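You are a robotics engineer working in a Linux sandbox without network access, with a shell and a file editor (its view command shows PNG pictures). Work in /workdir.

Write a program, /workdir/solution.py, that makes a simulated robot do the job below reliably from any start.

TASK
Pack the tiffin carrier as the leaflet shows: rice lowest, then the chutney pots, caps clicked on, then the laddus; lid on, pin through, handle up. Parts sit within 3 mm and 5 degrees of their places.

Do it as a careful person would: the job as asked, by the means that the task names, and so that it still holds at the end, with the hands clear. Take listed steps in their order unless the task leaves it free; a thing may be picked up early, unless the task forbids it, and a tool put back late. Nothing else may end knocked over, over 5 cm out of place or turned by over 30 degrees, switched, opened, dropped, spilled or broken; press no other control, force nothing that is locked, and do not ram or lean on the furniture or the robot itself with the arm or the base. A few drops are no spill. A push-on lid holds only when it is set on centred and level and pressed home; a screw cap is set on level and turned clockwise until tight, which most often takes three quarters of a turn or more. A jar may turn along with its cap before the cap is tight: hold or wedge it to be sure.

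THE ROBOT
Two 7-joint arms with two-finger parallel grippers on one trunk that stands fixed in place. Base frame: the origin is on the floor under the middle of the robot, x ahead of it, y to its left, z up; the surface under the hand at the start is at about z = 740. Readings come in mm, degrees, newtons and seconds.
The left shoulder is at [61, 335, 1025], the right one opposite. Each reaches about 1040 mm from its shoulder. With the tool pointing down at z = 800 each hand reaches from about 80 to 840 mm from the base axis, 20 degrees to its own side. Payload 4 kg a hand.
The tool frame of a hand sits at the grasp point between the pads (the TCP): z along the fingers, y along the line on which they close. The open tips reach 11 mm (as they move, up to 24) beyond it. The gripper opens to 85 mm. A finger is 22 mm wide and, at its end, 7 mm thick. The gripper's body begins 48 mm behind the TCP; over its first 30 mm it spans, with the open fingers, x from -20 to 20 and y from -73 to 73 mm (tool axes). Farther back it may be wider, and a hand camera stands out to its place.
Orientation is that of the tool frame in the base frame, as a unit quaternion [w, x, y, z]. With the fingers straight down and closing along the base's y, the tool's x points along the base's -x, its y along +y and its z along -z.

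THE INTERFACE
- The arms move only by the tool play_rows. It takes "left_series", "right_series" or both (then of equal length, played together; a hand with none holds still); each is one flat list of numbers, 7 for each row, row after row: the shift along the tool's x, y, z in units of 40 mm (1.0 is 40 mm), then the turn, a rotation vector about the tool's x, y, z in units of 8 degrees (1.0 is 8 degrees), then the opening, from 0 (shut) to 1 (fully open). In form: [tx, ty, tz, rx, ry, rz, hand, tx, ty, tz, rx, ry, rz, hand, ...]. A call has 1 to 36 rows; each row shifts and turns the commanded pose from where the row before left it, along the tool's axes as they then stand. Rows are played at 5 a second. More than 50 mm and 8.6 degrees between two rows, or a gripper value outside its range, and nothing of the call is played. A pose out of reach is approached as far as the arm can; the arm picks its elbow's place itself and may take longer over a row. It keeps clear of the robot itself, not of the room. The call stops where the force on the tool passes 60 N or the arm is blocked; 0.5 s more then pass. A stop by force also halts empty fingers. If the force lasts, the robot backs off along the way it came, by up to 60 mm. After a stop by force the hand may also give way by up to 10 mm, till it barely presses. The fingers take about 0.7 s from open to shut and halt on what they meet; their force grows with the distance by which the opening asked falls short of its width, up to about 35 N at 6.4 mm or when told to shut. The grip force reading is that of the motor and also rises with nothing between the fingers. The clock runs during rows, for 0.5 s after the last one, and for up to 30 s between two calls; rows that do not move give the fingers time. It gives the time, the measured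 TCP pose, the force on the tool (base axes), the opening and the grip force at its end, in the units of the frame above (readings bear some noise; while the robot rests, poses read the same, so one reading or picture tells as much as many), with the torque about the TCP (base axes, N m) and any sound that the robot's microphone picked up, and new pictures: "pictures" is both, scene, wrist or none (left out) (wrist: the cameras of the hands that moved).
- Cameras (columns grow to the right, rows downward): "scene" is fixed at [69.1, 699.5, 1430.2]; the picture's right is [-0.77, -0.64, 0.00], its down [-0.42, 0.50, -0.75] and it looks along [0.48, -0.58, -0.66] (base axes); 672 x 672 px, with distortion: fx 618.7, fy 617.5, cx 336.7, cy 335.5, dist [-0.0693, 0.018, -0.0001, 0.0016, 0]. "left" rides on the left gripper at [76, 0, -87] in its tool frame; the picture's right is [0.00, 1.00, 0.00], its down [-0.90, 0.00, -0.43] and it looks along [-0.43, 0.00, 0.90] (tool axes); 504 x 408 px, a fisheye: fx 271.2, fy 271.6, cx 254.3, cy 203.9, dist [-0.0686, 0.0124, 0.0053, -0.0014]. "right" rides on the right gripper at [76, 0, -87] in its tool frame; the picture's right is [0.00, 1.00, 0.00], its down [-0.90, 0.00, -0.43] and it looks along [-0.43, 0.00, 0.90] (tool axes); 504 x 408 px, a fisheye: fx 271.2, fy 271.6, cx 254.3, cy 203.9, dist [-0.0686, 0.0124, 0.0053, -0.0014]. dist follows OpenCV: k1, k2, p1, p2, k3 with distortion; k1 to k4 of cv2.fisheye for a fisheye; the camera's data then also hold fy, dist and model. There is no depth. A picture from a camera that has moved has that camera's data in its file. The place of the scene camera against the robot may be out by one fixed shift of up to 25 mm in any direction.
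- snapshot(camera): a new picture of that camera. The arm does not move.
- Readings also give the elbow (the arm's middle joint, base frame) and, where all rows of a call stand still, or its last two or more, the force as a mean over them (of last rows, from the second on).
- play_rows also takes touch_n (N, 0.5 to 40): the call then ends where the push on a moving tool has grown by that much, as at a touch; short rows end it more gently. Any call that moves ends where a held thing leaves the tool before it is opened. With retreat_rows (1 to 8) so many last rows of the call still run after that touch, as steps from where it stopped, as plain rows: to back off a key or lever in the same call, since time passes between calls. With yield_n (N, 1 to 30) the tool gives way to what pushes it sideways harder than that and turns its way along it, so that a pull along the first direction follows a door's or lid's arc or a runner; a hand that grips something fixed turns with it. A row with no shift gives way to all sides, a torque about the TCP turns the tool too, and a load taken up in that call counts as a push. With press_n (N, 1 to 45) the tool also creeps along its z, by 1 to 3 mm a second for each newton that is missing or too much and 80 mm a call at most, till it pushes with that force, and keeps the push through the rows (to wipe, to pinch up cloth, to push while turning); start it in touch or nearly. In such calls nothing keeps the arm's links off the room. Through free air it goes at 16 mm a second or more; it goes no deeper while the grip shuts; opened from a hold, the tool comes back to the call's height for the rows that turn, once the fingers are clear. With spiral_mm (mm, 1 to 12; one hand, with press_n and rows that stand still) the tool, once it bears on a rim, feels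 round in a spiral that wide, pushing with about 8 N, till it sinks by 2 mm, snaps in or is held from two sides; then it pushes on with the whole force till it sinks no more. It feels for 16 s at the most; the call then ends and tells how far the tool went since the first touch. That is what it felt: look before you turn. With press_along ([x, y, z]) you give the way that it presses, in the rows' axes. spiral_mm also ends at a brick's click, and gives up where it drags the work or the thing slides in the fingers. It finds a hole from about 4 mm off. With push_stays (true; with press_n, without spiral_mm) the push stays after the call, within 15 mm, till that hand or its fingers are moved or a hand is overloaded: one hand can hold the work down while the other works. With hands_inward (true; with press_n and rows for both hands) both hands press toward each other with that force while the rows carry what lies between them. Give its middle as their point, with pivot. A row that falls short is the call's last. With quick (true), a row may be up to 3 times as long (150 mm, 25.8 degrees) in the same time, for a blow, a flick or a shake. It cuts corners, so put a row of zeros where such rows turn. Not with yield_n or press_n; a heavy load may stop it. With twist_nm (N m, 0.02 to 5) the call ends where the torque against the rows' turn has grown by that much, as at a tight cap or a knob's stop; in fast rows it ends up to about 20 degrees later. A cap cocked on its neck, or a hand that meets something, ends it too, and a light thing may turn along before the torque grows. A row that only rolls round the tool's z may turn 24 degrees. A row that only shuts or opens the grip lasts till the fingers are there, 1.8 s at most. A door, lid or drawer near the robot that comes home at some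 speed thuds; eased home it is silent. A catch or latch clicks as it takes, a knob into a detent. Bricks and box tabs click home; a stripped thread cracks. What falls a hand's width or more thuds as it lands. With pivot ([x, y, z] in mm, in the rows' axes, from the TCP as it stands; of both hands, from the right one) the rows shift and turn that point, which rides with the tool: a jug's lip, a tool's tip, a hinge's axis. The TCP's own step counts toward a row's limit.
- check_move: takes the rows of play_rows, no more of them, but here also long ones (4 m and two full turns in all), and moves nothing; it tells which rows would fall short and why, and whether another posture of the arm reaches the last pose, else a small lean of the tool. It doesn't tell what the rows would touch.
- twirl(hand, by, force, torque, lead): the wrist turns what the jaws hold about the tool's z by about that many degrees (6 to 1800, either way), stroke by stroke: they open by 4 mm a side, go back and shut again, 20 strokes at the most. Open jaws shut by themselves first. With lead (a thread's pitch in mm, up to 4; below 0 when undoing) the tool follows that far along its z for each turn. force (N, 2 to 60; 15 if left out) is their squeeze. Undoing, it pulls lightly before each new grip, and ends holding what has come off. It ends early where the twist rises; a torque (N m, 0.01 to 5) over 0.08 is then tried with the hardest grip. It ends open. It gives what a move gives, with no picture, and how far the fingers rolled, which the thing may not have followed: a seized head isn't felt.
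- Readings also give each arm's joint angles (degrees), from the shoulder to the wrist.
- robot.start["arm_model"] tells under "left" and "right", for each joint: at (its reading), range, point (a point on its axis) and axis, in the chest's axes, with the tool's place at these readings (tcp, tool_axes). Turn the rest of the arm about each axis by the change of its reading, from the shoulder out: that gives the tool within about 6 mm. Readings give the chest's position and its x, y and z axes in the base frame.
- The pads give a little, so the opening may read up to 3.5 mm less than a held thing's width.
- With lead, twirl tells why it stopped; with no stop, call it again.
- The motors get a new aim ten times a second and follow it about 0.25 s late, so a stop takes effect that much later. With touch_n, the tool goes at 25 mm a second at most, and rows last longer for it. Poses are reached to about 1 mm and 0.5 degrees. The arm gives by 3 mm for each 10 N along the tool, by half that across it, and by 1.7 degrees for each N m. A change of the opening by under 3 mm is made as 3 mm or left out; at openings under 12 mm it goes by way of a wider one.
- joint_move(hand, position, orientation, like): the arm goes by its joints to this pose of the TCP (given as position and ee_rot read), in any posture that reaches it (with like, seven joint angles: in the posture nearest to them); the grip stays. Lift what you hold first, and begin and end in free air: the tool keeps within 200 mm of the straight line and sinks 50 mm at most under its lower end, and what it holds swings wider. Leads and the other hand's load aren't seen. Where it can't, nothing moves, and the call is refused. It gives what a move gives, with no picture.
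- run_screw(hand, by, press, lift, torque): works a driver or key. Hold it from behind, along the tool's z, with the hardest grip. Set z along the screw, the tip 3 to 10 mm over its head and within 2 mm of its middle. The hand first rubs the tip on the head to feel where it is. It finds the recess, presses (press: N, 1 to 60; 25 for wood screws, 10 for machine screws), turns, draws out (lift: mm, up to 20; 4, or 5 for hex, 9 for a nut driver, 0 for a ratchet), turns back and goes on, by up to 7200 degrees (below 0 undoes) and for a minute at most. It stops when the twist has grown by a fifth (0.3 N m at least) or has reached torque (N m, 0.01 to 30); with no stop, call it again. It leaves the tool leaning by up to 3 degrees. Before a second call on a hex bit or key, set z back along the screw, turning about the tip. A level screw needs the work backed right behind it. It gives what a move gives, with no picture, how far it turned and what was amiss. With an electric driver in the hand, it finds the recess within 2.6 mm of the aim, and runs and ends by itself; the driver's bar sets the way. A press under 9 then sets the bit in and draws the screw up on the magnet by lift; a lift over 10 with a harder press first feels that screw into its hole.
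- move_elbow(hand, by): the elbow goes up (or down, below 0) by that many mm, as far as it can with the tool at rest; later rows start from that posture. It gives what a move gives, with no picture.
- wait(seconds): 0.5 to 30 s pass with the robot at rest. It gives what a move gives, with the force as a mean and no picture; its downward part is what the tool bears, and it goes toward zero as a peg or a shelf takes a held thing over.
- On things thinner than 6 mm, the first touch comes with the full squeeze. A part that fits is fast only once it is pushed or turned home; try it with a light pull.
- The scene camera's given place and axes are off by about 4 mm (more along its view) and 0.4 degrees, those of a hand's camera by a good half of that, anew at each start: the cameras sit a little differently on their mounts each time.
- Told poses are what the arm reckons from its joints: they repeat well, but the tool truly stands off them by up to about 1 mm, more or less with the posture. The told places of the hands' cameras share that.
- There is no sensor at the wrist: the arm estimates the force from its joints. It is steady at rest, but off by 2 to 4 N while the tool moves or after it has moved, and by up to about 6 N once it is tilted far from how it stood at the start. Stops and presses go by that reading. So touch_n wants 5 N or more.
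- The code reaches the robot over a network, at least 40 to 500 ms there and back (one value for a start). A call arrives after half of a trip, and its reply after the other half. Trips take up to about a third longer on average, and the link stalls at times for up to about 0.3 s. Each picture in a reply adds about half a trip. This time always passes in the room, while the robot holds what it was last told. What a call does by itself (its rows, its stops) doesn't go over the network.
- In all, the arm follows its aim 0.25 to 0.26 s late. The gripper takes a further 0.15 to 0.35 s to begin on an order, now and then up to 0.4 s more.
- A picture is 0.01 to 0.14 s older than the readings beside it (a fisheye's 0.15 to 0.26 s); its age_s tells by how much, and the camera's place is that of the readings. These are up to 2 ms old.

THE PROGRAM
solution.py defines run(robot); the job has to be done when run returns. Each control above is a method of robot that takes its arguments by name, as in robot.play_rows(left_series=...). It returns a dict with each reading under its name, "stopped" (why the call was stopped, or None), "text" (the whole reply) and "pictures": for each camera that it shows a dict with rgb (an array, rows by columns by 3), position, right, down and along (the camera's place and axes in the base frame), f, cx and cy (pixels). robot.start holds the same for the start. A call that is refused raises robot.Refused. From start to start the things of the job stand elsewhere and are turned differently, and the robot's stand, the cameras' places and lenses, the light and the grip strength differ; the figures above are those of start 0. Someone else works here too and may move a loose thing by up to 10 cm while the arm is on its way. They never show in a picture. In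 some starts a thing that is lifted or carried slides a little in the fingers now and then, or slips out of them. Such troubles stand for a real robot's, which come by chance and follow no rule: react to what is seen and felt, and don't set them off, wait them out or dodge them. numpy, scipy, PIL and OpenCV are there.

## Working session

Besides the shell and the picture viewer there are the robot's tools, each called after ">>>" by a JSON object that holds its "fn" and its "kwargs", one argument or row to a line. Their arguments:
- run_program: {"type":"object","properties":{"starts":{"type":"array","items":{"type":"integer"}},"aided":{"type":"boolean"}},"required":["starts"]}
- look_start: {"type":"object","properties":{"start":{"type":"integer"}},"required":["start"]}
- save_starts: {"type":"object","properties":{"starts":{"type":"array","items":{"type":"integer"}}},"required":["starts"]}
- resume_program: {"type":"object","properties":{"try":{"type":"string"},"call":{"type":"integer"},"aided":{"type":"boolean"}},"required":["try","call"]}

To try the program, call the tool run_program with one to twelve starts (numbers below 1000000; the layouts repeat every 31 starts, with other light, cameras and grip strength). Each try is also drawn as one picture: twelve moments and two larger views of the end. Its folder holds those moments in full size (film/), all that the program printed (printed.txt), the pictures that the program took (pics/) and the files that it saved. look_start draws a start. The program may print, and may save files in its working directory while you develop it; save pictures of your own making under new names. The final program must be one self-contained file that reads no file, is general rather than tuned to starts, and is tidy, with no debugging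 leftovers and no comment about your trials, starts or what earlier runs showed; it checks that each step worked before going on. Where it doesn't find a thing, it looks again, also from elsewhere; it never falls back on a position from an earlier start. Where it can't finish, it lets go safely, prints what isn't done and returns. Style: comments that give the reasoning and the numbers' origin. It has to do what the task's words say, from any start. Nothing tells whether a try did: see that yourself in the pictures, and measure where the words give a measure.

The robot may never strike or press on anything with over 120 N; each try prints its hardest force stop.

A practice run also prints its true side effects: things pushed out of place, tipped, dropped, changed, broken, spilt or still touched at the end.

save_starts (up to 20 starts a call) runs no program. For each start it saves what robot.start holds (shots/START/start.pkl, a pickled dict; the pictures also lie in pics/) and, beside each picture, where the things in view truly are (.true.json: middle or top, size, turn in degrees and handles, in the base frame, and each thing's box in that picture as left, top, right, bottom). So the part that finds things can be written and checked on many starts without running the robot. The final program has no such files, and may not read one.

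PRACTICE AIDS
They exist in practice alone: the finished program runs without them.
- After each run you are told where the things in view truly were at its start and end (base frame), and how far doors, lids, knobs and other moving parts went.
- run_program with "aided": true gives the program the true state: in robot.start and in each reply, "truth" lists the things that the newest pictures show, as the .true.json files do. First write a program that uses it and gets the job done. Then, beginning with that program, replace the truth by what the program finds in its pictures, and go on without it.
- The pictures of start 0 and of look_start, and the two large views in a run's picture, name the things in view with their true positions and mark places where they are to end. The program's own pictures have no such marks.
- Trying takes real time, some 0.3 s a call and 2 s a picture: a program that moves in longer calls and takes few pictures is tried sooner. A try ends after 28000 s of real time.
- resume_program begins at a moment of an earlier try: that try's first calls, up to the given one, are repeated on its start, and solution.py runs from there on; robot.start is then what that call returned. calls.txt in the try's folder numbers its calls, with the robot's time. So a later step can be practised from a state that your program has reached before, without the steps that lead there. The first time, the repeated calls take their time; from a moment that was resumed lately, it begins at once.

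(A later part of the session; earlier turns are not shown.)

```bash
cd /workdir/dev; cat s4.py
```

```text
# ------------------------------------------------------------------ things
# All sizes were measured on the things, in pictures and by the fingers' opening.

FLOOR, PITCH = 2.6, 50.0   # the lowest tier's foot stands this high, each next one by PITCH higher
TIER_FLOOR = 6.4           # a tier's floor over its foot
CAP_SEAT = 22.0            # a clicked cap's foot over its pot's
FRAME_TOP, HOLE_Z, HINGE_Z, UPRIGHT_X = 207.0, 188.5, 200.5, 73.0
HANDLE_REACH, FOLDED, RAISED = 99.7, -10.0, 90.0
PIN_TIP, PIN_HEAD, PIN_SLOPE = 195.5, 8.3, 1.55  # tip from the head's middle, head's radius, slope as it lies


def handle_line(degrees, raised):
    """Points of the handle's arch in frame axes, the handle raised from level by an angle."""
    x, y, _ = polar(1, np.asarray(degrees, float)).T
    return np.outer(79 * x, X) + np.outer(HANDLE_REACH * y ** 0.71, turn(X, raised) @ Y) + HINGE_Z * Z


def handle_outline(raised):
    wire = np.concatenate([np.arange(1, 10, 1.5), np.arange(11, 68, 3)])
    return np.vstack([rod(handle_line(wire, raised), 1.9), rod(handle_line(180 - wire, raised), 1.9),
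                      rod(handle_line(np.arange(74, 107, 4), raised), 5.5)])


def hoop(radius, x, count, **shape):
    """A ring about the x axis."""
    return ring(radius, x, count, **shape)[:, (2, 0, 1, 5, 3, 4, 6, 7)]


def pin_outline():
    """The pin's origin is the middle of its head, its x towards the tip."""
    return np.vstack([rod(np.outer(np.linspace(-10, 10, 10), X), PIN_HEAD),
                      rod(np.outer(np.linspace(18, PIN_TIP - 4, 36), X), 2.4),
                      *(hoop(PIN_HEAD - 0.5, x, 24) for x in (-12.5, 12.5))])


# `colour` fills the outline; `border` is the colour whose border the outline follows (None: any edge).
Kind = namedtuple("Kind", "count radius height outline colour border")
KINDS = {
    "frame": Kind(1, 71, 8, ring(71.7, 7.5, 96), None, None),
    "rice tier": Kind(1, 69, 55, ring(69.5, 54, 96), "rice", None),
    "lid": Kind(1, 69, 30, ring(69.6, 6.5, 96), None, None),
    "tier": Kind(2, 69, 55, ring(69.5, 54, 96), None, None),
    "laddu": Kind(4, 20.5, 40, ring(0, 22.3, 48, rounding=19.3), "orange", "orange"),
    "cap": Kind(3, 26.5, 11, ring(27, 11, 48, wall=10), "blue", "blue"),
    "red pot": Kind(1, 23, 30, ring(22.5, 29, 48), "red", "red"),
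    "green pot": Kind(1, 23, 30, ring(22.5, 29, 48), "green", "green"),
    "white pot": Kind(1, 23, 30, ring(22.5, 29, 48), "grey", None),
    "pin": Kind(1, PIN_HEAD, PIN_HEAD, pin_outline(), "red", None),
}
GLOBE = np.vstack([polar(np.sqrt(1 - z * z), range(0, 360, 10), z) for z in np.arange(-0.95, 1, 0.1)])  # even in area
SURE = 0.25  # mean edge strength: a true outline has 0.4 to 0.65, a chance one under 0.2


class Thing:
    """A loose thing; its pose is that of the middle of its foot."""

    sure, is_round = SURE, True

    def __init__(self, name, pose):
        self.name, self.kind, self.pose = name, KINDS[name], pose
        self.shape = name.split()[-1]
        self.outline, self.strength = self.kind.outline, 0.0

    @property
    def is_big(self):
        return self.kind.radius > 50

    def at(self, p, yaw):
        """Its pose as it rests at a place on the table."""
        return standing(p, yaw)

    def fit(self, views, freedoms):
        """Moves the thing to where the views show it. Returns whether they do."""
        pose, self.strength = fit_outline(self.outline, self.kind.border, self.pose, views, freedoms)
        if self.strength > self.sure:
            self.pose = pose
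        return self.strength > self.sure

    def refit(self, views, by):
        return self.fit(views, shifts(by, X, Y))

    def stays(self, views):
        """Whether the views show it within 3 mm of where it was."""
        p = self.pose.p
        return self.refit(views, 4) and apart(p, self.pose.p) < 3

    def still_there(self, view):
        """Whether a poor view, as one in the hand's shade, shows the thing where it is thought to be."""
        strength = fit_outline(self.outline, self.kind.border, self.pose, [view], shifts(3, X, Y))[1]
        return strength > 0.6 * self.sure or not self.in_view(view)

    def recheck(self, view):
        """Finds the thing where it has been put. Pots and laddus that are further off have to be packed anew."""
        return self.refit([view], 7) or self.shape not in ("pot", "laddu") and self.refit([view], 22)

    def in_view(self, view, share=0.3):
        return view.sample(view.shown, contour(self.outline, self.pose, view.camera.p)[0]).mean() > share

    def locate(self, views):
        """Finds the whole pose from a rough place."""
        return self.refit(views, 8)

    def posts(self):
        steps = {"laddu": ((27, 20.5), (35, 16), (40, 9)), "lid": ((13, 69), (30, 14))}
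        return placed(self.pose, np.array([(0, 0, *step) for step in
                                           steps.get(self.name, [(self.kind.height, self.kind.radius)])]))

    def underside(self):
        """Balls, in the thing's own axes, that stand for it while it is carried."""
        return np.array([(*p, 0) for p in polar(self.kind.radius, np.arange(0, 360, 10))])

    def hull(self):
        """Points that enclose it."""
        foot = self.underside()[:, :3] * 1.05
        return self.pose.out(np.vstack([foot, foot + self.kind.height * Z]))

    def best_of(self, poses, views):
        self.pose = max(poses, key=lambda pose: evidence(self.outline, None, pose, views, grain=2)[0][0])


class Fallen(Thing):
    """A small thing that is tipped, or that lies in the frame.

    Its pose is that of its middle; its top is tilted towards the yaw.
    """

    sure, is_round = 0.2, False  # steel on its side mirrors the table, and gives only 0.25
    # Radius, the middle's height over the foot, and the tilts at which it comes to rest on the table.
    SHAPES = {"pot": (22.5, 15, (0, 90, 180)), "cap": (26.5, 5.5, (0, 90, 180)), "laddu": (19.3, 22.3, (0, 71, 104, 135))}

    def __init__(self, name, p, yaw=0.0, tilt=0.0):
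        super().__init__(name, Pose(p, turn(Z, yaw) @ turn(Y, tilt)))
        self.tilt, (radius, self.half, self.rests) = tilt, self.SHAPES[self.shape]
        cos, sin, _ = polar(1, tilt)
        if self.shape == "laddu":
            self.middle = max(self.half * cos + 12.4 * sin, radius)  # its height, on the cup's foot or on its side
            self.outline = np.vstack([ring(0, 0, 24, rounding=19.8), hoop(0, 0, 24, rounding=19.8)])
            self.body = 1.1 * radius * GLOBE[::3]
        else:
            self.middle, end = self.half * abs(cos) + radius * sin, self.half - 0.5
            rims = np.vstack([ring(radius, end, 48), ring(radius - 0.5, -end, 48)])
            # Of a pot, the arcs on top show best; of a cap, the border of its blue.
            sides = rod(np.outer(np.linspace(-0.8, 0.8, int(0.7 * self.half)) * self.half, Z), radius)
            self.outline = np.vstack([
                rims[rims[:, 2] * cos > end / 2] if abs(cos) > 0.5 else rims[:0],
                ring(radius, end, 48, wall=2 * end) if self.shape == "cap" else rims[rims[:, 0] * sin < -0.4 * radius],
                sides if sin > 0.5 else sides[:0]])
            self.body = rims[::2, :3]
        self.kind = self.kind._replace(radius=np.linalg.norm(self.body, axis=1).max(),
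                                       border="blue" if self.shape == "cap" else None)

    @property
    def yaw(self):
        return heading(self.pose.R[:, 1]) - 90

    @property
    def on_table(self):
        return self.pose.p[2] - self.middle < TABLE + 6

    def at(self, p, yaw):
        return Pose(at_height(p, TABLE + self.middle), turn(Z, yaw) @ turn(Y, self.tilt))

    def refit(self, views, by):
        """It was found from several sides, which one view can't better. In a tier that may not show it at all."""
        return all(self.still_there(view) for view in views)

    def in_view(self, view, share=0.3):
        return self.on_table and super().in_view(view, share)

    def posts(self):
        return np.array([(*self.pose.p + self.middle * Z, self.kind.radius)])

    def underside(self):
        """It may lie against a wall, which it can then be lifted along."""
        return np.column_stack([0.85 * self.body, np.zeros(len(self.body))])

    def hull(self):
        return self.pose.out(1.1 * self.body)

    def tint(self, views, colour, z):
        """How much of a colour the views show at a level across its axis."""
        return np.mean([v.sample(v.shares[colour], self.pose.out(polar(12, range(0, 360, 30), z))) for v in views] or 0)

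    def credit(self, views):
        """A measure of how well the views show its top to be where its pose has it."""
        sides = {v: unit(self.pose.into(v.camera.p)) for v in views}
        if self.shape == "laddu":  # the ball is orange above its middle, the cup white below it
            points = self.pose.out(18 * GLOBE)
            return sum((GLOBE @ side - 0.3).clip(0) * v.sample(v.shown, points)
                       @ ((v.sample(v.tones, points)[:, 1] < -0.5) == (GLOBE[:, 2] > 0)) for v, side in sides.items())
        if self.shape == "pot" and 60 < self.tilt < 120:  # its foot mirrors the table
            return sum(-end * self.tint([v for v in views if end * sides[v][2] > 0.2], "table", end * self.half)
                       for end in (-1, 1))
        # In a pot's top and in a cap's foot, a floor's far edge shows 9 mm in. Its
        # strength is over 0.12 and 0.38; from the other end it is under 0.05 and 0.18.
        end, doubt, radius = (-1, 0.28, 25) if self.shape == "cap" else (1, 0.08, 21)
        floor, found = ring(radius, end * (self.half - 9.3), 48), np.zeros(2)
        for v in (v for v in views if end * sides[v][2] > 0.2):
            total, count = evidence(floor[floor[:, :3] @ unit(flat(sides[v])) < -0.6 * radius], None, self.pose,
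                                    [v], np.array(shifts(0.5 * end, *np.outer(range(-2, 4), self.pose.R[:, 2]))))
            found += total.max(), count
        return (found[0] - doubt * found[1]) / max(found[1], 1)

    def settled(self, yaw, tilt):
        """The thing at this place with its top tilted so; as it rests on the table, if it nearly does."""
        thing = Fallen(self.name, self.pose.p, yaw, min(self.rests, key=lambda rest: abs(rest - tilt)))
        if thing.on_table and abs(thing.tilt - tilt) < 18:
            thing.pose = thing.at(self.pose.p, yaw)
        else:
            thing = Fallen(self.name, self.pose.p, yaw, tilt)
        thing.strength = self.strength
        return thing


def examine(name, spots, views):
    """A small thing, however it lies, that the views show resting on one of the spots; or None."""
    is_ball, rough = name == "laddu", []
    moves = np.hstack([spots - spots.mean(0), 0 * spots])

    def strengths(thing, *moves, **options):
        total, count = evidence(thing.outline, thing.kind.border, thing.pose, views, *moves, **options, hidden_too=True)
        return total / count

    ways = [(yaw, tilt) for tilt, step in ((0, 360), (22, 45), (45, 30), (68, 24), (90, 15)) for yaw in range(0, 360, step)]
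    for way in ways[:1] if is_ball else ways:
        thing = Fallen(name, spots.mean(0), *way)
        thing.pose.p += thing.middle * Z
        found = strengths(thing, moves, grain=2)
        thing.pose.p += moves[found.argmax(), :3]
        rough.append((found.max(), thing))
    things = [thing for _, thing in sorted(rough, key=lambda r: -r[0])[:6]
              if thing.fit(views, shifts(5, X, Y, Z) + turns(12, X, Y) * (not is_ball))]
    best = max(things, key=strengths, default=None)
    if best is None or strengths(best) < best.sure:
        return None
    if is_ball and np.mean([v.sample(v.shares["orange"] * v.shown, best.pose.out(18 * GLOBE)) for v in views]) < 0.05:
        return None  # a small circle is found by chance too; of a laddu, at least a seventh shows orange
    tops = np.outer((1, -1), best.pose.R[:, 2])
    ways = product(range(0, 360, 10), best.rests) if is_ball else [(heading(top), angle_between(top, Z)) for top in tops]
    thing = max((best.settled(*way) for way in ways), key=lambda t: t.credit(views))
    if thing.tilt or not thing.on_table:
        return thing
    upright = Thing(name, standing(at_height(thing.pose.p, TABLE)))
    return upright if thing.tint(views, upright.kind.colour, 5) > 0.4 and upright.refit(views, 4) else None


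class Frame(Thing):
    """The carrier's frame with what is stacked in it: up to three tiers, then the lid."""

    sure = 0.22  # of an upright's rounded edges only the outer side shows
    is_round = False

    def __init__(self, name, pose, stacked=0, raised=FOLDED):
        super().__init__(name, pose)
        self.stack(stacked, raised)

    def stack(self, stacked, raised=FOLDED):
        self.stacked, self.raised = stacked, raised
        top = KINDS[("frame", "tier", "tier", "tier", "lid")[stacked]]
        foot = FLOOR + PITCH * (stacked - 1) if stacked else 0
        self.rim, self.top = top.outline + np.eye(8)[2] * foot, foot + top.height
        heights = np.linspace(max(self.top, 100), FRAME_TOP - 5, 8)
        sides = [edge(np.outer(heights, Z) + (x * UPRIGHT_X, y * 9.7, 0), np.tile(s * Z, (8, 1)), 1.6)
                 for x, y, s in product((-1, 1), repeat=3)]
        # A tier may stand 2 mm off the middle, so its rim is left out unless too little else shows from above.
        self.outline = np.vstack([handle_outline(raised), *sides, self.rim[:None if self.is_up or not stacked else 0]])

    @property
    def is_up(self):
        return self.raised > RAISED - 20

    def refit(self, views, by):
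        return self.fit(views, shifts(by, X, Y) + turns(0.8 * by, Z))

    def locate(self, views):
        middle = fit_outline(self.rim, None, self.pose, views, shifts(8, X, Y))[0].p
        self.best_of([standing(middle, yaw) for yaw in range(0, 360, 3)], views)
        return self.refit(views, 4)

    def shows_rim(self, view):
        """Whether its uppermost rim is where it should be, which shows even where a load hides the uprights."""
        return fit_outline(self.rim, None, self.pose, [view], shifts(4, X, Y))[1] > 0.28

    def holds(self, thing, place, view):
        """Where, in frame axes, a view from above shows a thing that is to stand near the place; or None."""
        thing.pose = self.pose @ standing(place, 180)
        if not (thing.in_view(view, 0.6) and thing.recheck(view)):
            return None
        if thing.shape == "lid" and view.sample(view.shares["orange"], thing.pose.out(polar(40, range(360)))).mean() > 0.2:
            return None  # the open tier's rim is like the lid's, but the laddus show in it
        # Shade and mirror images at the tier's wall shift the outlines by up to 1 mm along the radius.
        scale = {"pot": 0.97, "cap": 0.98, "laddu": 1.015}.get(thing.shape, 1)
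        return self.pose.into(thing.pose.p) * (scale, scale, 1)

    def spots_inside(self):
        """Where a small thing may rest in the top tier: on its floor, or on what is packed in it."""
        floor = FLOOR + PITCH * (self.stacked - 1) + TIER_FLOOR
        spots = np.vstack([level_grid((-56, -56), (56, 56), 4, floor + z).reshape(-1, 3) for z in range(0, 33, 8)])
        return self.pose.out(spots[np.linalg.norm(flat(spots), axis=1) < 58])

    def find_handle(self, view):
        """Swinging the handle may have dragged the carrier, so its angle is taken from where the lid shows."""
        pose, strength = fit_outline(self.rim, None, self.pose, [view], shifts(12, X, Y))
        if strength > self.sure:
            angles = np.arange(FOLDED, RAISED + 10)
            strengths = [evidence(handle_outline(a), None, pose, [view], grain=1)[0][0] for a in angles]
            self.pose = pose
            self.stack(self.stacked, angles[np.argmax(strengths)])

    def tipping(self, view):
        """The degrees by which the full carrier is tipped away from a camera on its +x side, going by its seams."""
        seams = np.vstack([rod(polar(69, np.arange(-75, 76, 5), z), 1.5) for z in np.arange(4) * PITCH + 6.6])
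        x, y, _ = self.pose.R.T
        about_far_edge = (*np.cross(np.radians(9) * y, 71 * x), *9 * y)
        pose, _ = fit_outline(seams, None, self.pose, [view], shifts(3, y) + [about_far_edge])
        return -turn_vector(pose.R @ self.pose.R.T) @ y

    def posts(self):
        """The top tier is an open ring, so the fingers may go into it."""
        arch = handle_line(np.arange(1, 180, 2.5), self.raised)
        thick = np.where(np.abs(arch[:, :1]) < 28, 5.5, 2)
        rows = [np.hstack([arch + thick * Z, thick]),
                [(x * UPRIGHT_X, y, FRAME_TOP, 1.6) for x in (-1, 1) for y in np.linspace(-9.5, 9.5, 7)],
                [(*point, 1.2) for point in polar(68, np.arange(0, 360, 3), self.rim[0, 2] + 1)]]
        if self.stacked == 4:
            rows.append([(0, 0, self.top, 14), (0, 0, self.top - 18, 62)])
        return placed(self.pose, np.vstack(rows))


class Pin(Thing):
    """The locking pin, which may lie flat, have one end up on something, or hang in the frame."""

    is_round = False

    @staticmethod
    def lying(p, yaw, slope=PIN_SLOPE, z=PIN_HEAD):
        return Pose(at_height(p, TABLE + z), turn(Z, yaw) @ turn(Y, slope))

    def at(self, p, yaw):
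        return self.lying(p, yaw)

    @property
    def is_flat(self):
        return np.all(self.pose.out([0 * X, PIN_TIP * X])[:, 2] - TABLE < (PIN_HEAD + 3, 7))

    def refit(self, views, by):
        return self.fit(views, shifts(by, X, Y) + turns(0.5 * by, Z))

    def recheck(self, view):
        """In the frame the shaft's edges don't tell how far in it is; the end of the head's red top does."""
        top = self.pose.out(level_grid((-24, -3), (8, 3), 0.25, PIN_HEAD - 1.5))  # it hangs 1.5 mm low in the holes
        red = view.sample(view.shares["red"], top).mean(1)
        end = np.argmax(red > red.max() / 2) * 0.25 - 24 - 1.5  # the head's dark edge takes 1.5 mm
        self.pose = self.pose.moved((end + 12.5) * self.pose.R[:, 0])
        return red.max() > max(0.3, 2 * red[0]) and self.still_there(view)

    def locate(self, views, slopes=(3, -4), z=14):
        self.best_of([self.lying(self.pose.p, yaw, s, z) for yaw in range(0, 360, 2) for s in slopes], views)
        for size in (8, 3):
            freedoms = shifts(size, X, Y, Z) + turns(size / 2, Z, self.pose.R[:, 1])
            self.pose = fit_outline(self.outline, None, self.pose, views, freedoms)[0]
        if self.is_flat:
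            self.pose = self.lying(self.pose.p, self.pose.yaw)
        return self.refit(views, 3)

    def locate_aloft(self, views):
        """Finds it at any height within 200 mm of a rough place, going by where all the views show red."""
        grid = np.stack([level_grid(self.pose.p - 200, self.pose.p + 200, 4, TABLE + z) for z in range(8, 230, 4)])
        red = np.min([v.sample(v.shares["red"] * v.shown, grid) for v in views], 0)
        self.pose = standing(grid.reshape(-1, 3)[uniform_filter(red, 4).argmax()])
        return self.locate(views, range(-60, 12, 3), self.pose.p[2] - TABLE)

    def way_out(self, frame):
        """The shift along its shaft that frees it from the frame's holes; none if it isn't in them."""
        along, *aside = self.pose.into(frame.pose.out((UPRIGHT_X, 0, HOLE_Z)))
        return -self.pose.R[:, 0] * max(PIN_TIP + 15 - along, 0) * (np.hypot(*aside) < 10)

    def posts(self):
        line = self.pose.out(np.outer(np.arange(-6, PIN_TIP, 6), X))
        thick = np.where(np.arange(len(line))[:, None] < 3, PIN_HEAD + 1, 3)
        return np.hstack([line + thick * Z, thick])

    def underside(self):
        return np.array([(x, 0, 0, PIN_HEAD if x < 12 else 2.5) for x in np.arange(-6, PIN_TIP, 6)])


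class TableMap:
    """The table seen from above, put together from several views."""

    STEP = 3.0

    def __init__(self, views):
        self.views, self.levels = views, {}
        self.grid = level_grid((0, -1150), (1200, 900), self.STEP, TABLE)
        self.bare = self.level(0)["table"]
        self.on_table = np.zeros(self.bare.shape, np.uint8)
        cells = cv2.findNonZero(cv2.erode(np.uint8(self.bare > 0.5), self.disc(9)))
        if cells is None:
            raise Trouble("the table is not to be seen")
        cv2.fillConvexPoly(self.on_table, cv2.convexHull(cells), 1)

    def level(self, z):
        """For each colour, how surely each spot at a height has it. Slanting views count less."""
        z = 8 * round(z / 8)
        if z not in self.levels:
            points, total, weights = self.grid + z * Z, 0, 1e-3
            for v in self.views:
                pixels = v.project(points)
                weight = values(v.shown, pixels) * np.float32(unit(v.camera.p - points)[..., 2] - 0.45).clip(0)
                total, weights = total + weight * [values(v.shares[c], pixels) for c in COLOURS], weights + weight
            self.levels[z] = dict(zip(COLOURS, total / weights))
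        return self.levels[z]

    def forget_pictures(self):
        """Frees some 300 MB once all is found."""
        for view in self.views:
            view.edge_maps.clear()
        self.views, self.levels = [], {}

    def cells(self, points):
        """The map's index of each point."""
        steps = np.round((points[..., :2] - self.grid[0, 0, :2]) / self.STEP).astype(int)
        return tuple(np.clip(steps[..., i], 0, self.bare.shape[i] - 1) for i in (0, 1))

    def disc(self, outer, inner=-1.0):
        cells = int(outer / self.STEP)
        far = self.STEP * np.hypot(*np.mgrid[-cells:cells + 1, -cells:cells + 1])
        return np.uint8((far <= outer) & (far > inner))

    def mean(self, image, outer, inner=-1.0):
        kernel = self.disc(outer, inner)
        return cv2.filter2D(image, -1, kernel / kernel.sum())

    def spots(self, kind, z):
        """Places where a patch of the kind's size and colour lies at a height within bare table, best first."""
        share = self.level(z)
        inside = share[kind.colour] if kind.colour else 1 - share["table"]
        around = 1 - inside if kind is KINDS["pin"] else share["table"]
        match = self.mean(inside, 0.85 * kind.radius) * self.mean(around, kind.radius + 12, kind.radius + 3) ** 2
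        peaks = (match * self.on_table > 0.12) & (match == cv2.dilate(match, self.disc(kind.radius + 6)))
        return [(self.grid[peaks][i], match[peaks][i]) for i in np.argsort(-match[peaks])[:kind.count + 6]]

    def patch(self, image, least_width):
        """The cells of the largest patch on the table that is at least this wide, or None."""
        mask = cv2.morphologyEx(np.uint8(image * self.on_table > 0.6), cv2.MORPH_OPEN, np.ones([least_width // 3] * 2))
        count, labels, stats, _ = cv2.connectedComponentsWithStats(mask)
        return np.float32(self.grid[labels == 1 + stats[1:, 4].argmax()][:, :2]) if count > 1 else None

    def rest_posts(self, things):
        """The pin's rest: a board of 140 x 40 x 8 with notched blocks, 24 high, at its ends."""
        wood = sum(self.level(8)[colour] for colour in ("wood", "orange", "red"))
        for thing in things:
            if thing.shape != "pin":
                wood[np.linalg.norm(self.grid - thing.pose.p, axis=2) < thing.kind.radius + 8] = 0
        cells = self.patch(cv2.morphologyEx(wood, cv2.MORPH_CLOSE, self.disc(9)), 21)  # the pin may lie across it
        if cells is None:
            return np.zeros((0, 4))
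        middle, sides, angle = cv2.minAreaRect(cells)
        rest = standing((*middle, TABLE), angle + 90 * (sides[1] > sides[0]))
        return placed(rest, np.array([(x, y, 25 if abs(x) > 50 else 8, 7) for x in range(-64, 65, 8) for y in (-14, 0, 14)]))

    def leaflet_posts(self):
        """The leaflet: from its foot, the long side towards the robot, it rises at 61 degrees to 270 mm."""
        cells = self.patch(self.bare < 0.25, 45)
        if cells is None:
            return np.zeros((0, 4))
        corners = cv2.approxPolyDP(cv2.convexHull(cells), 6, True)[:, 0]
        a, b = min(zip(corners, np.roll(corners, 1, 0)),
                   key=lambda side: np.linalg.norm(side[0] + side[1]) / 2 - min(apart(*side), 350))
        leaflet = standing((*a, TABLE), heading(a - b) + 90)
        behind, along = ((cells - a) @ leaflet.R[:2, :2]).T
        foot = along[behind < 40]
        return placed(leaflet, np.array([(x, y, min(1.8 * x + 8, 275), 9) for x in range(6, 170, 12)
                                         for y in np.linspace(foot.min(), foot.max(), 36)]))


def find_things(table, wanted, known, stacked, raised):
    """The wanted things (names with their counts) that the map's views show, the known ones among them."""
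    found = list(known)
    for name, kind in KINDS.items():
        make, z = Thing, kind.outline[0, 2]
        if name == "frame":
            make = partial(Frame, stacked=stacked, raised=raised)
            z = make(name, standing(Z)).rim[0, 2]
        elif name == "pin":
            make, z = Pin, 16
        candidates = []
        for p, match in table.spots(kind, z) if wanted[name] > sum(t.name == name for t in known) else ():
            thing = make(name, standing(p))
            # The pin alone may lie over another thing, but its head can't be the red pot.
            if all(apart(p, other.pose.p) > other.kind.radius + thing.kind.radius - 10 for other in found) \
                    and thing.locate(table.views):
                candidates.append((thing.strength * match ** 0.5, thing))
        for _, thing in sorted(candidates, key=lambda c: -c[0]):
            same = [other for other in found if other.name == name]
            if len(same) < wanted[name] and all(apart(thing.pose.p, o.pose.p) > 30 for o in same):
                found.append(thing)
    return found
```

```bash
cd /workdir/dev; cat s1.py s2.py
```

```text
"""Packs the tiffin carrier in the leaflet's order.

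Lengths are in mm, angles in degrees. "Frame axes" have their origin on the
table under the middle of the carrier's frame, x through the two uprights and
y towards the side on which the handle lies folded.
"""
from collections import Counter, namedtuple
from contextlib import suppress
from copy import copy
from functools import cached_property, lru_cache, partial
from itertools import chain, combinations, groupby, islice, product

import cv2
import numpy as np
from scipy.ndimage import gaussian_filter1d, uniform_filter
from scipy.optimize import least_squares
from scipy.spatial.distance import cdist
from scipy.spatial.transform import Rotation

TABLE = 740.0
X, Y, Z = np.eye(3)


class Trouble(Exception):
    """A step could not be done."""


class Slip(Trouble):
    """A held thing has left the fingers."""


class OutOfReach(Trouble):
    """The arm has gone as far as it can, which is short of its goal."""


# ---------------------------------------------------------------- geometry

def unit(v):
    v = np.asarray(v, float)
    return v / (np.linalg.norm(v, axis=-1, keepdims=True) + 1e-12)


def turn(axis, degrees):
    return cv2.Rodrigues(np.radians(degrees) * np.asarray(axis, float))[0]


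def turn_vector(matrix):
    return np.degrees(Rotation.from_matrix(matrix).as_rotvec())


def angle_between(a, b):
    return float(np.degrees(np.arccos(np.clip(np.dot(a, b), -1, 1))))


def heading(v):
    return float(np.degrees(np.arctan2(v[1], v[0])))


def polar(radius, degrees, z=0.0):
    a = np.radians(degrees)
    return np.stack(np.broadcast_arrays(radius * np.cos(a), radius * np.sin(a), z), -1).astype(float)


def wrap(degrees):
    return (degrees + 180.0) % 360.0 - 180.0


def flat(v):
    return np.asarray(v, float) * (1, 1, 0)


def apart(a, b):
    """Distance as seen from above."""
    return float(np.hypot(a[0] - b[0], a[1] - b[1]))


def at_height(p, z):
    return np.array([p[0], p[1], z], float)


class Pose:
    """A place p and axes R (columns)."""

    def __init__(self, p, R=np.eye(3)):
        self.p, self.R = np.array(p, float), np.array(R, float)

    @property
    def yaw(self):
        return heading(self.R[:, 0])

    def out(self, local):
        return np.asarray(local, float) @ self.R.T + self.p

    def into(self, points):
        return (np.asarray(points, float) - self.p) @ self.R

    def __matmul__(self, other):
        return Pose(self.out(other.p), self.R @ other.R)

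    def inverse(self):
        return Pose(-self.p @ self.R, self.R.T)

    def moved(self, shift):
        return Pose(self.p + shift, self.R)

    def lifted_to(self, z):
        return Pose(at_height(self.p, z), self.R)


def difference(a, b):
    """How far two poses differ, in mm or degrees, whichever is more."""
    return max(np.linalg.norm(a.p - b.p), np.linalg.norm(turn_vector(a.R.T @ b.R)))


def standing(p, yaw=0.0):
    return Pose(p, turn(Z, yaw))


DOWN = np.diag([-1.0, 1.0, -1.0])  # the tool pointing down, its camera on the -x side


def pointing_down(yaw, lean=0.0):
    """Tool axes with the camera on the side opposite to `yaw`.

    A positive lean tips the fingers about their closing line towards `yaw`,
    so the pads stay upright and the wrist goes over to the camera's side.
    """
    return turn(Z, yaw) @ turn(Y, -lean) @ DOWN


def yaw_and_tilt(R):
    """Splits tool axes into turn(Z, yaw) @ turn(tilt) @ DOWN, with a level tilt vector."""
    tilt = unit((R[1, 2], -R[0, 2], 0)) * angle_between(R[:, 2], -Z)
    yaw = heading(-(turn(tilt, -1) @ R)[:, 0])
    return yaw, turn(Z, -yaw) @ tilt


# ------------------------------------------------------------ hand's shape

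def tip_reach(width):
    """How far the finger tips stand beyond the TCP: 11 mm open, 24 mm shut.

    Each finger swings on a 57 mm link, which is upright at an opening of 10 mm.
    """
    return -32.6 + np.sqrt(57.15 ** 2 - (width / 2 - 5.1) ** 2)


def tips_at(point, R, width):
    """The tool's pose that has the middle of the finger tips at the point."""
    return Pose(point - R[:, 2] * tip_reach(width), R)


@lru_cache(None)
def hand_blocks(width):
    """The hand as blocks in tool axes, each its middle and three half edges.

    The sizes were measured in pictures of one hand taken by the other.
    """
    w, tip = width / 2, tip_reach(width)
    boxes = [((0, w + 3.5, tip - 18.75), (11, 3.5, 18.75)),  # pad
             ((0, w + 9.5, tip - 21), (8, 2.5, 17)),         # its backing
             ((0, 0, -62), (19, 32, 14)),                    # palm
             ((0, 0, -86), (19, 42, 14)),
             ((-44, 0, -103), (12, 17, 19)),                 # block opposite the camera
             ((83, 0, -99), (18, 16, 17)),                   # camera
             ((56, 0, -153), (20, 46, 13))]                  # housing above it
    blocks = [np.vstack([middle, np.diag(half)]) for middle, half in boxes]
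    joint, knuckle = np.array([0, w + 7.6, tip - 43.7]), np.array([0, w + 26, tip - 51])
    crank = np.array([0, np.interp(width, (0, 17, 47, 85), (52.5, 56, 61, 64.5)),
                      np.interp(width, (0, 17, 47, 85), (-61, -65, -74, -86))])
    for a, b, half in (((0, 12.7, -80), joint, 19.5), (joint, knuckle, 13.5), (knuckle, crank, 13.5)):
        along = unit(b - a)  # the finger's links are 13 mm thick
        blocks.append(np.array([(a + b) / 2, half * X, (b - a) / 2 + 4 * along, 6.5 * np.cross(X, along)]))
    return blocks + [b * (1, -1, 1) for b in blocks if b[0, 1] > 0]


@lru_cache(None)
def hand_balls(width):
    """The hand as rows of x, y, z and a radius: its blocks' surfaces, and the wrist."""
    balls = [(0, 0, -z, 39) for z in range(135, 290, 25)]
    for block in hand_blocks(width):
        steps = [np.linspace(-1, 1, 2 + int(np.linalg.norm(half) / 6)) for half in block[1:]]
        balls += [(*(block[0] + np.dot(s, block[1:])), 0) for s in product(*steps) if np.abs(s).max() == 1]
    return np.array(balls)


def placed(pose, balls):
    return np.column_stack([pose.out(balls[:, :3]), balls[:, 3]])


def clearance(balls, obstacles):
    """The least gap, up to 20, between balls and obstacles.

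    An obstacle is made of upright posts: rows of x, y, the top's height and a radius.
    """
    least, low = 20.0, balls[:, 2] - balls[:, 3]
    for posts in obstacles:
        middle = posts[:, :2].mean(0)
        extent = (np.linalg.norm(posts[:, :2] - middle, axis=1) + posts[:, 3]).max() + least
        near = balls[(low < posts[:, 2].max() + least)
                     & (np.linalg.norm(balls[:, :2] - middle, axis=1) - balls[:, 3] < extent)]
        if len(near):
            side, over = cdist(near[:, :2], posts[:, :2]) - posts[:, 3], near[:, 2:3] - posts[:, 2]
            gaps = np.where((side > 0) & (over > 0), np.sqrt(side * side + over * over), np.maximum(side, over))
            least = min(least, (gaps - near[:, 3:]).min())
    return float(least)


# -------------------------------------------------------------------- arms

UPPER_ARM, FOREARM, WRIST_TO_TCP = 420.8, 314.3, 309.2  # from the arm model's joint points
ROW_MM, ROW_DEGREES, FULL_OPENING = 40.0, 8.0, 85.0     # units of play_rows
CRUISE = TABLE + 280  # here a held tier, 53 mm under the TCP, passes 20 mm over the frame


class Arm:
    """One arm, moved along straight legs with its elbow up."""

    def __init__(self, rig, name):
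        self.rig, self.name = rig, name
        self.side = 1 if name == "left" else -1
        chest = np.array(rig.reading["chest position"], float)
        first, second = rig.reading["arm_model"][name]["point"][:2]
        self.shoulder = chest + at_height(first, second[2])
        self.opening = FULL_OPENING  # as commanded
        self.cruise = CRUISE         # the height at which it crosses the table
        self.pivot = np.zeros(3)     # the point, in tool axes, that keeps to straight lines
        self.mount, self.mount_error = None, np.zeros(6)
        self.parking = self.station(40 * self.side, 400, 1130, -90 * self.side)

    def read(self, what):
        return self.rig.reading[f"{self.name}_{what}"]

    @property
    def pose(self):
        w, x, y, z = self.read("ee_rot")
        return Pose(self.read("position"), Rotation.from_quat([x, y, z, w]).as_matrix())

    @property
    def width(self):
        return float(self.read("grip_width"))

    def station(self, bearing, far, z, roll=0.0, lean=0.0):
        """A pose as seen from the shoulder; at a roll of 0 the camera is on the far side."""
        return Pose(at_height(self.shoulder + polar(far, bearing), z), pointing_down(bearing + 180 + roll, lean))

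    def posture(self, pose):
        """The elbow-up posture for a pose."""
        to_wrist = pose.p - WRIST_TO_TCP * pose.R[:, 2] - self.shoulder
        far = np.linalg.norm(to_wrist)
        d = min(max(far, 150), UPPER_ARM + FOREARM - 1)
        pitch = np.arccos(to_wrist[2] / far) - np.arccos((UPPER_ARM ** 2 + d * d - FOREARM ** 2) / (2 * UPPER_ARM * d))
        upper = unit(flat(to_wrist)) * np.sin(pitch) + Z * np.cos(pitch)
        fore = unit(to_wrist * d / far - UPPER_ARM * upper)
        return dict(far=far, bearing=heading(to_wrist), pitch=np.degrees(pitch), fore=fore,
                    elbow=angle_between(upper, fore), wrist=angle_between(fore, pose.R[:, 2]),
                    roll=-heading(fore @ pose.R))

    def reach(self, pose):
        """Margin, roughly in degrees, to a straight elbow and to the end of joint 6."""
        q = self.posture(pose)
        return min((722 - q["far"]) / 2, 110 - q["wrist"])

    def ease(self, pose):
        """Margin to all limits of the arm; a pose can be used from 0 up."""
        q = self.posture(pose)
        return min(self.reach(pose), (q["far"] - 300) / 2, q["wrist"] - 18,
                   156 - abs(q["roll"]), 80 - abs(self.side * q["bearing"] - 20))

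    def drawn_in(self, pose):
        """The pose, drawn towards the shoulder as far as the arm's reach asks."""
        inward = unit(flat(self.shoulder - pose.p))
        for _ in range(12):
            margin = self.reach(pose)
            if margin > -0.2:
                break
            pose = pose.moved(inward * (0.5 - 2.2 * margin))
        return pose

    def balls(self, pose, width):
        """Hand, wrist joint and forearm at a pose, for `clearance`."""
        wrist = pose.p - WRIST_TO_TCP * pose.R[:, 2]
        forearm = wrist - np.outer((0, 50, 100, 150), self.posture(pose)["fore"])
        return np.vstack([placed(pose, hand_balls(round(width))), np.column_stack([forearm, np.full(4, 55)])])

    def wound(self, pose):
        """The pose's yaw and tilt, the yaw counted so that joint 7 needn't cross its stop.

        The stop lies where the camera points back along the forearm.
        """
        q, (yaw, tilt) = self.posture(pose), yaw_and_tilt(pose.R)
        near = q["bearing"] + 180 - q["roll"]
        return np.array([near + wrap(yaw - near), *tilt])

    def legs(self, stops, step):
        """Poses through the stops, one for a row, with a gentle start and end of each leg.

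        The tilt turns along with the yaw, which keeps a load level. Short
        steps turn slowly too: the wrist lags, and would cut a fast swing by 4 mm.
        """
        poses = []
        for a, b in zip(stops, stops[1:]):
            first, change = self.wound(a), self.wound(b) - self.wound(a)
            if abs(wrap(change[0])) < 10:
                change[0] = wrap(change[0])
            start, way = a.out(self.pivot), b.out(self.pivot) - a.out(self.pivot)
            count = int(np.ceil(max(np.linalg.norm(way) / step, np.linalg.norm(change) / min(step / 2, 7.5), 1e-6)))
            for share in np.cumsum([0.5] + [1.0] * (count - 1) + [0.5]) / count:
                yaw, *tilt = first + share * change
                R = turn(Z, yaw) @ turn(tilt, 1) @ DOWN
                poses.append(Pose(start + share * way - R @ self.pivot, R))
        return poses

    def ascent(self, pose, slant=False, top=0.0):
        """Poses from this one up to a height, upright or slanting with the tool, drawn in to stay in reach."""
        back = slant * flat(pose.R[:, 2]) / pose.R[2, 2]
        rise = max((top or self.cruise) - pose.p[2], 0)
        heights = [h for h in (5, 15, *range(35, 300, 25)) if h < rise - 4] + [rise]
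        return [pose] + [self.drawn_in(pose.moved(h * Z + max(h - 15, 0) * back)) for h in heights]

    def crossing(self, start, goal):
        return [self.drawn_in(p) for p in self.legs([start, goal], 36)[:-1]] + [goal]

    def play(self, poses, opening=None, still=0, **options):
        """Plays the poses, one a row. Returns whether that ended at a touch.

        Rows are counted from the measured pose, which takes out the arm's sag.
        """
        if opening is not None:
            self.opening = float(np.clip(opening, 0, FULL_OPENING))
        poses = list(poses)
        poses += [poses[-1] if poses else self.pose] * still
        while poses:
            here, series = self.pose, []
            while poses and len(series) < 36 * 7:
                step = here.inverse() @ poses[0]
                row = np.concatenate([step.p / ROW_MM, turn_vector(step.R) / ROW_DEGREES])
                length = max(np.linalg.norm(row[:3]) / 1.2, np.linalg.norm(row[3:]) / 1.05)
                if length > 1:  # more than a row may take
                    row /= np.ceil(length)
                    here = here @ Pose(row[:3] * ROW_MM, turn(row[3:], ROW_DEGREES))
                else:
                    here = poses.pop(0)
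                series += [*map(float, row), self.opening / FULL_OPENING]
            reply = self.rig.call("play_rows", **{f"{self.name}_series": series}, **options)
            if reply["stopped"] and "touch_n" in options and "as was asked" in reply["stopped"]:
                return True
            if reply["stopped"]:
                kind = Slip if "left the tool" in reply["stopped"] else Trouble
                raise kind(f"the {self.name} arm was {reply['stopped'].split(';')[0]}")
            if "out of reach" in reply["text"] and difference(self.pose, here) > 3:
                raise OutOfReach(f"the {self.name} arm can't reach its goal")
        return False

    def move(self, *stops, step=40.0, **options):
        return self.play(self.legs([self.pose, *stops], step), **options)

    def feel(self, goal, step):
        """Moves until something is met, and returns whether it was.

        The force reading wanders by up to 4 N, so a touch must come twice at one place.
        """
        last = None
        while self.move(goal, step=step, touch_n=6, still=2):
            if last is not None and np.linalg.norm(self.pose.p - last) < 2:
                return True
            last = self.pose.p
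        return False

    def travel(self, *stops, top=0.0, **options):
        """Rises, crosses to the first stop and goes on through the others.

        Two still rows end it, as a picture is up to 0.26 s older than its readings.
        """
        up = self.ascent(self.pose, top=top)
        self.play(up[1:] + self.crossing(up[-1], stops[0]) + list(stops[1:]), still=2, **options)
        # The arm spreads each roll over its joints, which swings the elbow aside; joint 3 shows how far.
        _, pitch, swing = self.read("joint angles")[:3]
        if abs(swing) > 25 and pitch > 10:
            self.rig.call("move_elbow", hand=self.name, by=150)

    def grip(self, opening):
        """Sets the opening. A thing that is lost as the fingers close still lies between them, so they go on."""
        for _ in range(3):
            with suppress(Slip):
                self.play([], opening, still=3)
                break

    def park(self):
        """Rises from any posture and goes by the joints into the elbow-up one, beside the work."""
        up = self.ascent(self.pose, top=self.cruise + 40)
        near = at_height(self.shoulder + 400 * unit(flat(up[-1].p - self.shoulder)), 1110)
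        with suppress(OutOfReach):  # in another posture the arm reaches less far, but it still rises
            self.play(up[1:] + self.legs([up[-1], Pose(near, pointing_down(yaw_and_tilt(up[-1].R)[0]))], 40))
        q = self.posture(self.parking)
        like = [-self.side * q["bearing"], q["pitch"], 0, q["elbow"], 0, q["wrist"], self.side * q["roll"]]
        x, y, z, w = Rotation.from_matrix(self.parking.R).as_quat()
        self.rig.call("joint_move", hand=self.name, position=[float(v) for v in self.parking.p],
                      orientation=[float(v) for v in (w, x, y, z)], like=[float(v) for v in like])

    def viewpoint(self, point, R, z=0.0):
        """The pose that has the camera above the point, as far as the arm reaches."""
        return self.drawn_in(Pose(at_height(point - R @ self.mount, z or self.cruise), R))

    def look(self):
        picture = self.rig.call("snapshot", camera=self.name)["pictures"][self.name]
        if self.mount is None:
            self.mount = self.pose.into(picture["position"])
        return View(picture, self.pose, self.width, self.mount, self.mount_error)


class Rig:
    """The robot and its latest readings."""

    def __init__(self, robot):
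        self.robot, self.reading = robot, dict(robot.start)
        self.arms = (Arm(self, "right"), Arm(self, "left"))
        self.clicks = 0  # heard so far

    def call(self, control, **arguments):
        try:
            reply = getattr(self.robot, control)(**arguments)
        except self.robot.Refused as refusal:
            raise Trouble(f"{control} was refused: {refusal}") from None
        self.reading.update(reply)
        self.clicks += "snap" in reply["text"]
        return reply
```

```bash
cd /workdir; ls runs | tail -8; cat dev/lg.py; cat dev/dbg.py; cat dev/e31.py; cat dev/t56.py
```

```text
065_start460
066_start421
067_start11
067_start14
067_start19
067_start25
067_start27
067_start28
import sys,re
run,a,b=sys.argv[1],int(sys.argv[2]),int(sys.argv[3])
L=open(f'/workdir/runs/{run}/log.txt').read().split('\n')
for h,t in zip(L[::2],L[1::2]):
    n=int(h.split()[0][1:])
    if a<=n<=b:
        g=lambda k:(re.search(k+r': ([^|]*)',t) or [0,''])[1].strip()
        x=[l.strip() for l in t.split('|') if not l.strip().startswith(('left_','right_','clock'))]
        print(h[:90].replace("'",""),g('position'),'F',g('_force'),'w',g('grip_width'),'f',g('finger_force'),' '.join(x)[:70])


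# ======================= DEV ONLY
import pickle,time,traceback
np.set_printoptions(precision=1,suppress=True,linewidth=200)
_N=[0]; _J=[None]; _T0=time.time()
def _w(*a):
    with open('dev.txt','a') as f: print(f"#{_N[0]}",*a,file=f)
_call=Rig.call
def _logged(self,control,**a):
    r=_call(self,control,**a); _N[0]+=1
    with open('log.txt','a') as f:
        h=[k[:-7] for k in a if k.endswith('series')]+[a.get('hand',a.get('camera'))]
        o='left' if h[0]=='right' else 'right'
        f.write(f"#{_N[0]} {control} { {k:(v if not k.endswith('series') else len(v)//7) for k,v in a.items()} }\n"+' | '.join(l for l in r['text'].split('\n') if not l.startswith((o,'chest')) and 'elbow:' not in l and 'joints allow' not in l)+'\n')
    if control!='snapshot':
        x=[l for l in r['text'].split('\n') if not l.startswith(('left_','right_','clock','chest')) and 'as was asked' not in l and 'joints allow' not in l and not(control=='move_elbow' and 'out of reach' in l)]
        if x: _w('TEXT',x)
    return r
Rig.call=_logged
_look=Arm.look
def _l(self):
    v=_look(self); v.tag=_N[0]; v.truth=self.rig.reading.get('truth')
    p=dict(self.rig.reading['pictures'][self.name]); j=_J[0]; c=j and j.carry
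    ctx=dict(done=len(j.packed),frame=j.scene and (j.scene.frame.pose.p,j.scene.frame.pose.R,j.scene.frame.stacked),thing=c and c.thing.name,pose=c and (c.thing.pose.p,c.thing.pose.R),
             in_hand=c and c.in_hand and (c.in_hand.p,c.in_hand.R),who=[f.name for f in traceback.extract_stack()[-5:-1]]) if j else {}
    pickle.dump(dict(pic=p,p=v.tool.p,R=v.tool.R,w=v.width,err=self.mount_error,mount=self.mount,hand=self.name,truth=v.truth,ctx=ctx),open(f'v{_N[0]:03d}.pkl','wb'))
    return v
Arm.look=_l
_NAME={'frame':'tiffin frame','tier':'tiffin tier','lid':'tiffin lid','cap':'blue pot cap','pin':'locking pin','red pot':'chutney pot','green pot':'chutney pot','white pot':'chutney pot'}
def _mid(th): return th.pose.p if isinstance(th,Fallen) else th.pose.out((91.5,0,0)) if th.name=='pin' else th.pose.out(Z*{'frame':103.5,'laddu':19,'cap':5.5}.get(th.shape,th.kind.height/2))
def _err(th,T):
    c=_mid(th); t=min((t for t in T or [] if t['name']==_NAME.get(th.name,th.name)),key=lambda t:np.linalg.norm(t['centre']-c),default=None)
    if t is None: return '-'
    s=f"e{c-t['centre']}"
    if th.name=='frame': s+=f"/{wrap(th.pose.yaw-t['yaw']):.1f}d"
    if th.name=='pin': s+=f"/{wrap(th.pose.yaw+180-t['yaw']):.1f}d"
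    elif t.get('tilt'): s+=f" tilt{t['tilt']}"
    return s
_fit=Thing.fit
def _f(self,views,fr):
    p=self.pose; ok=_fit(self,views,fr)
    if not isinstance(self,Fallen) and len(views)==1 and not any(f.name=='check_around' for f in traceback.extract_stack()) or (len(views)==1 and not ok):
        _w(f"  fit {self.name} h{views[0].tool.p[2]-TABLE:.0f} s{self.strength:.2f} d{self.pose.p-p.p}",_err(self,getattr(views[0],'truth',None)),'' if ok else 'FAIL')
    return ok
Thing.fit=_f
def _wrap(cls,name,after=None):
    g=getattr(cls,name)
    def h(self,*a,**k):
        rig=_J[0].rig
        if not after: _w(name,getattr(getattr(self,'thing',None),'name',''),f"t={rig.reading['clock']:.0f}")
        r=g(self,*a,**k)
        if after: _w('  '+name,after(self,a,r))
        return r
    setattr(cls,name,h)
for _n in('leave','pack','thread','nudge'): _wrap(Carry,_n)
for _n in('survey','swing_handle','free_pin','finish','put_down'): _wrap(Job,_n)
_tk=Carry.reach
def _t(self,action):
    R=(self.source.pose@self.hold.tool).R
    _w('take'+'LOW'*bool(self.level) if action.__name__!='turn_upright' else 'TURN',self.thing.name,getattr(self.thing,'tilt',''),self.arm.name,self.source.pose.p[:2],f"lean{angle_between(R[:,2],-Z):.0f}",'slant'*self.source.slant,f"t={self.arm.rig.reading['clock']:.0f} real={time.time()-_T0:.0f}"); _tk(self,getattr(Carry,'close') if action.__name__=='close' else action)
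Carry.reach=_t
_wrap(Carry,'close',lambda s,a,r:f"w{s.arm.width} f{s.arm.read('finger_force')} off{s.in_hand.p-s.hold.tool.inverse().p}")
_wrap(Carry,'set_down',lambda s,a,r:f"{s.arm.pose.p-a[0].p} {'' if r else 'EARLY'}")
_wrap(Frame,'tipping',lambda s,a,r:f"{r:.1f} F{_J[0].active.read('force')@s.pose.R} pin {_pinrel(a[0].truth,s)}")
_wrap(Frame,'find_handle',lambda s,a,r:f"{s.raised}")
def _pinrel(T,fr):
    p=[t for t in T or [] if t['name']=='locking pin']; F=[t for t in T or [] if t['name']=='tiffin frame']
    if not p: return ''
    if F: P=standing(at_height(F[0]['centre'],TABLE),F[0]['yaw'])
    else: P=fr.pose
    return f"{P.into(p[0]['centre'])} yaw{wrap(p[0]['yaw']-P.yaw):.1f} tilt{p[0].get('tilt')} ftilt{F and F[0].get('tilt')}"
_wrap(Carry,'look',lambda s,a,r:f"load {_err(s.thing,r.truth)} w{s.arm.width} slid{s.slid:.1f}"+(f" head{s.head_end(r)-s.head_end(s.first)}" if s.thing.shape=='pin' else ''))
def _packed(s,a,r):
    T=s.arm.rig.reading.get('truth') or []; F=[t for t in T if t['name']=='tiffin frame']; j=_J[0]
    s.num=s.number
    st=STEPS[s.num]
    if not r: return f'{st.name} NOT SEEN'
    _R[s.num]=f"{st.name[:3]}~{apart(s.seen,st.place):.1f}"
    if not F: return f"seen{(s.seen-st.place)[:2]} {st.name}"
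    F=standing(at_height(F[0]['centre'],TABLE),F[0]['yaw'])
    t=min((t for t in T if t['name']==_NAME.get(st.name,st.name)),key=lambda t:np.linalg.norm(t['centre']-F.out(st.place+Z*15)),default=None)
    if t is None: return 'none'
    e=F.into(t['centre'])-st.place*(st.name!='pin'); _R[s.num]=f"{st.name[:3]}{np.hypot(*e[:2]):.1f}"+(f"t{t['tilt']}" if t.get('tilt') and st.name!='pin' else '')
    return f"{s.num} seen{(s.seen-st.place)[:2]} TRUE {st.name} off{e[:2]} foot{t['foot_top_z'][0]-TABLE-st.place[2]:.1f} tilt{t.get('tilt')}"
_R={}
_wrap(Carry,'inspect',_packed)
_wrap(Job,'overview',lambda s,a,r:f"cam{s.scene.frame.pose.into(r.camera.p)} yaw{wrap(yaw_and_tilt(r.tool.R)[0]-s.scene.frame.pose.yaw):.0f} lean{angle_between(r.tool.R[:,2],-Z):.0f}")
_ex=examine
def examine(name,spots,views):
    t=_ex(name,spots,views); T=[x for v in views for x in getattr(v,'truth',None) or []]
    _w('  examine',name,spots.mean(0)[:2],len(views),t and f"{type(t).__name__} s{t.strength:.2f} tilt={getattr(t,'tilt',0):.0f} z{t.pose.p[2]-TABLE:.0f} {_err(t,T)}")
    return t
_wrap(Job,'survey',lambda s,a,r:f"moved {[(t.name,t.pose.p[:2].round()) for t in r]} missing {list(s.missing())} odd {len(s.scene.odd)}")
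_ji=Job.__init__
def _i(self,robot): _J[0]=self; _ji(self,robot)
Job.__init__=_i
_ti=Trouble.__init__
def _tt(self,*a): _w('TROUBLE',[f.name for f in traceback.extract_stack()[-6:-2]],_J[0].active and f'h{_J[0].active.pose.p[2]-TABLE:.0f} at{_J[0].active.pose.p[:2]}',*a); Exception.__init__(self,*a)
Trouble.__init__=_tt
_run=run
def run(robot):
    try: _run(robot)
    finally: print(' '.join(_R.values()),f"real {time.time()-_T0:.0f}s")
_wrap(Scene,'kept_low',lambda s,a,r:f"rows {len(r)} low z{min(p.p[2] for p in r[4:] or r)-a[1][0].p[2]:.0f} end {r[-1].p} {'PLAIN' if r is a[1] else ''}")


# caps (and one pot) are let fall into the carrier from the crossing height
_S=dict(n=0,rng=None)
_pk=Carry.pack
def _pack(self,fitting,pot=None):
    if _S['rng'] is None: _S['rng']=np.random.default_rng(int(abs(self.arm.rig.robot.start['right_position'][0])*10))
    rng=_S['rng']
    if self.thing.shape!='cap' or time.time()-_T0>1800 or _S['n']>=2*(self.number-4)+(self.number==7)*9: return _pk(self,fitting,pot)
    _S['n']+=1
    place=fitting.place; self.sight_frame(place.R@self.in_hand.R.T)
    goal=self.scene.frame.pose@Pose(polar(rng.uniform(25,48),rng.choice([30,150,270])+rng.uniform(-35,35),place.p[2]),place.R)@self.in_hand.inverse()
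    self.arm.move(self.arm.drawn_in(goal.lifted_to(CRUISE)),step=30,still=2)
    self.arm.grip(self.hold.release); _w('DROP',self.thing.name)
    raise Slip('dropped')
Carry.pack=_pack
_step=Job.step
def _st(self,n):
    if n>=8: self.finished=True; raise Trouble('enough')
    _step(self,n)
Job.step=_st
_sv=Job.survey
def _s(self):
    if time.time()-_T0>2500: self.finished=True; raise Trouble('time')
    return _sv(self)
Job.survey=_s
_wrap(Carry,'drag')
from sim import *
run='066_start421'
vs=[V(run,n) for n in (90,92,94,96)]
m,th,hands=load_scene('022_start0'); fr=tframe(vs[0],2)
j=Sim(Bot); sc=Scene(m,[fr],j.arms,0,[]); sc.fixtures=[]; sc.give=24
t=examine('cap',fr.spots_inside(),[v.without(Thing('cap',fr.pose@standing(STEPS[5].place)).hull()) for v in vs])
print(t.pose.p,t.tilt); t0=time.time(); st=sc.dragging_stand(t); print(st and (st.arm.name,(st.pose@st.hold.tool).p,yaw_and_tilt((st.pose@st.hold.tool).R)),time.time()-t0)
```

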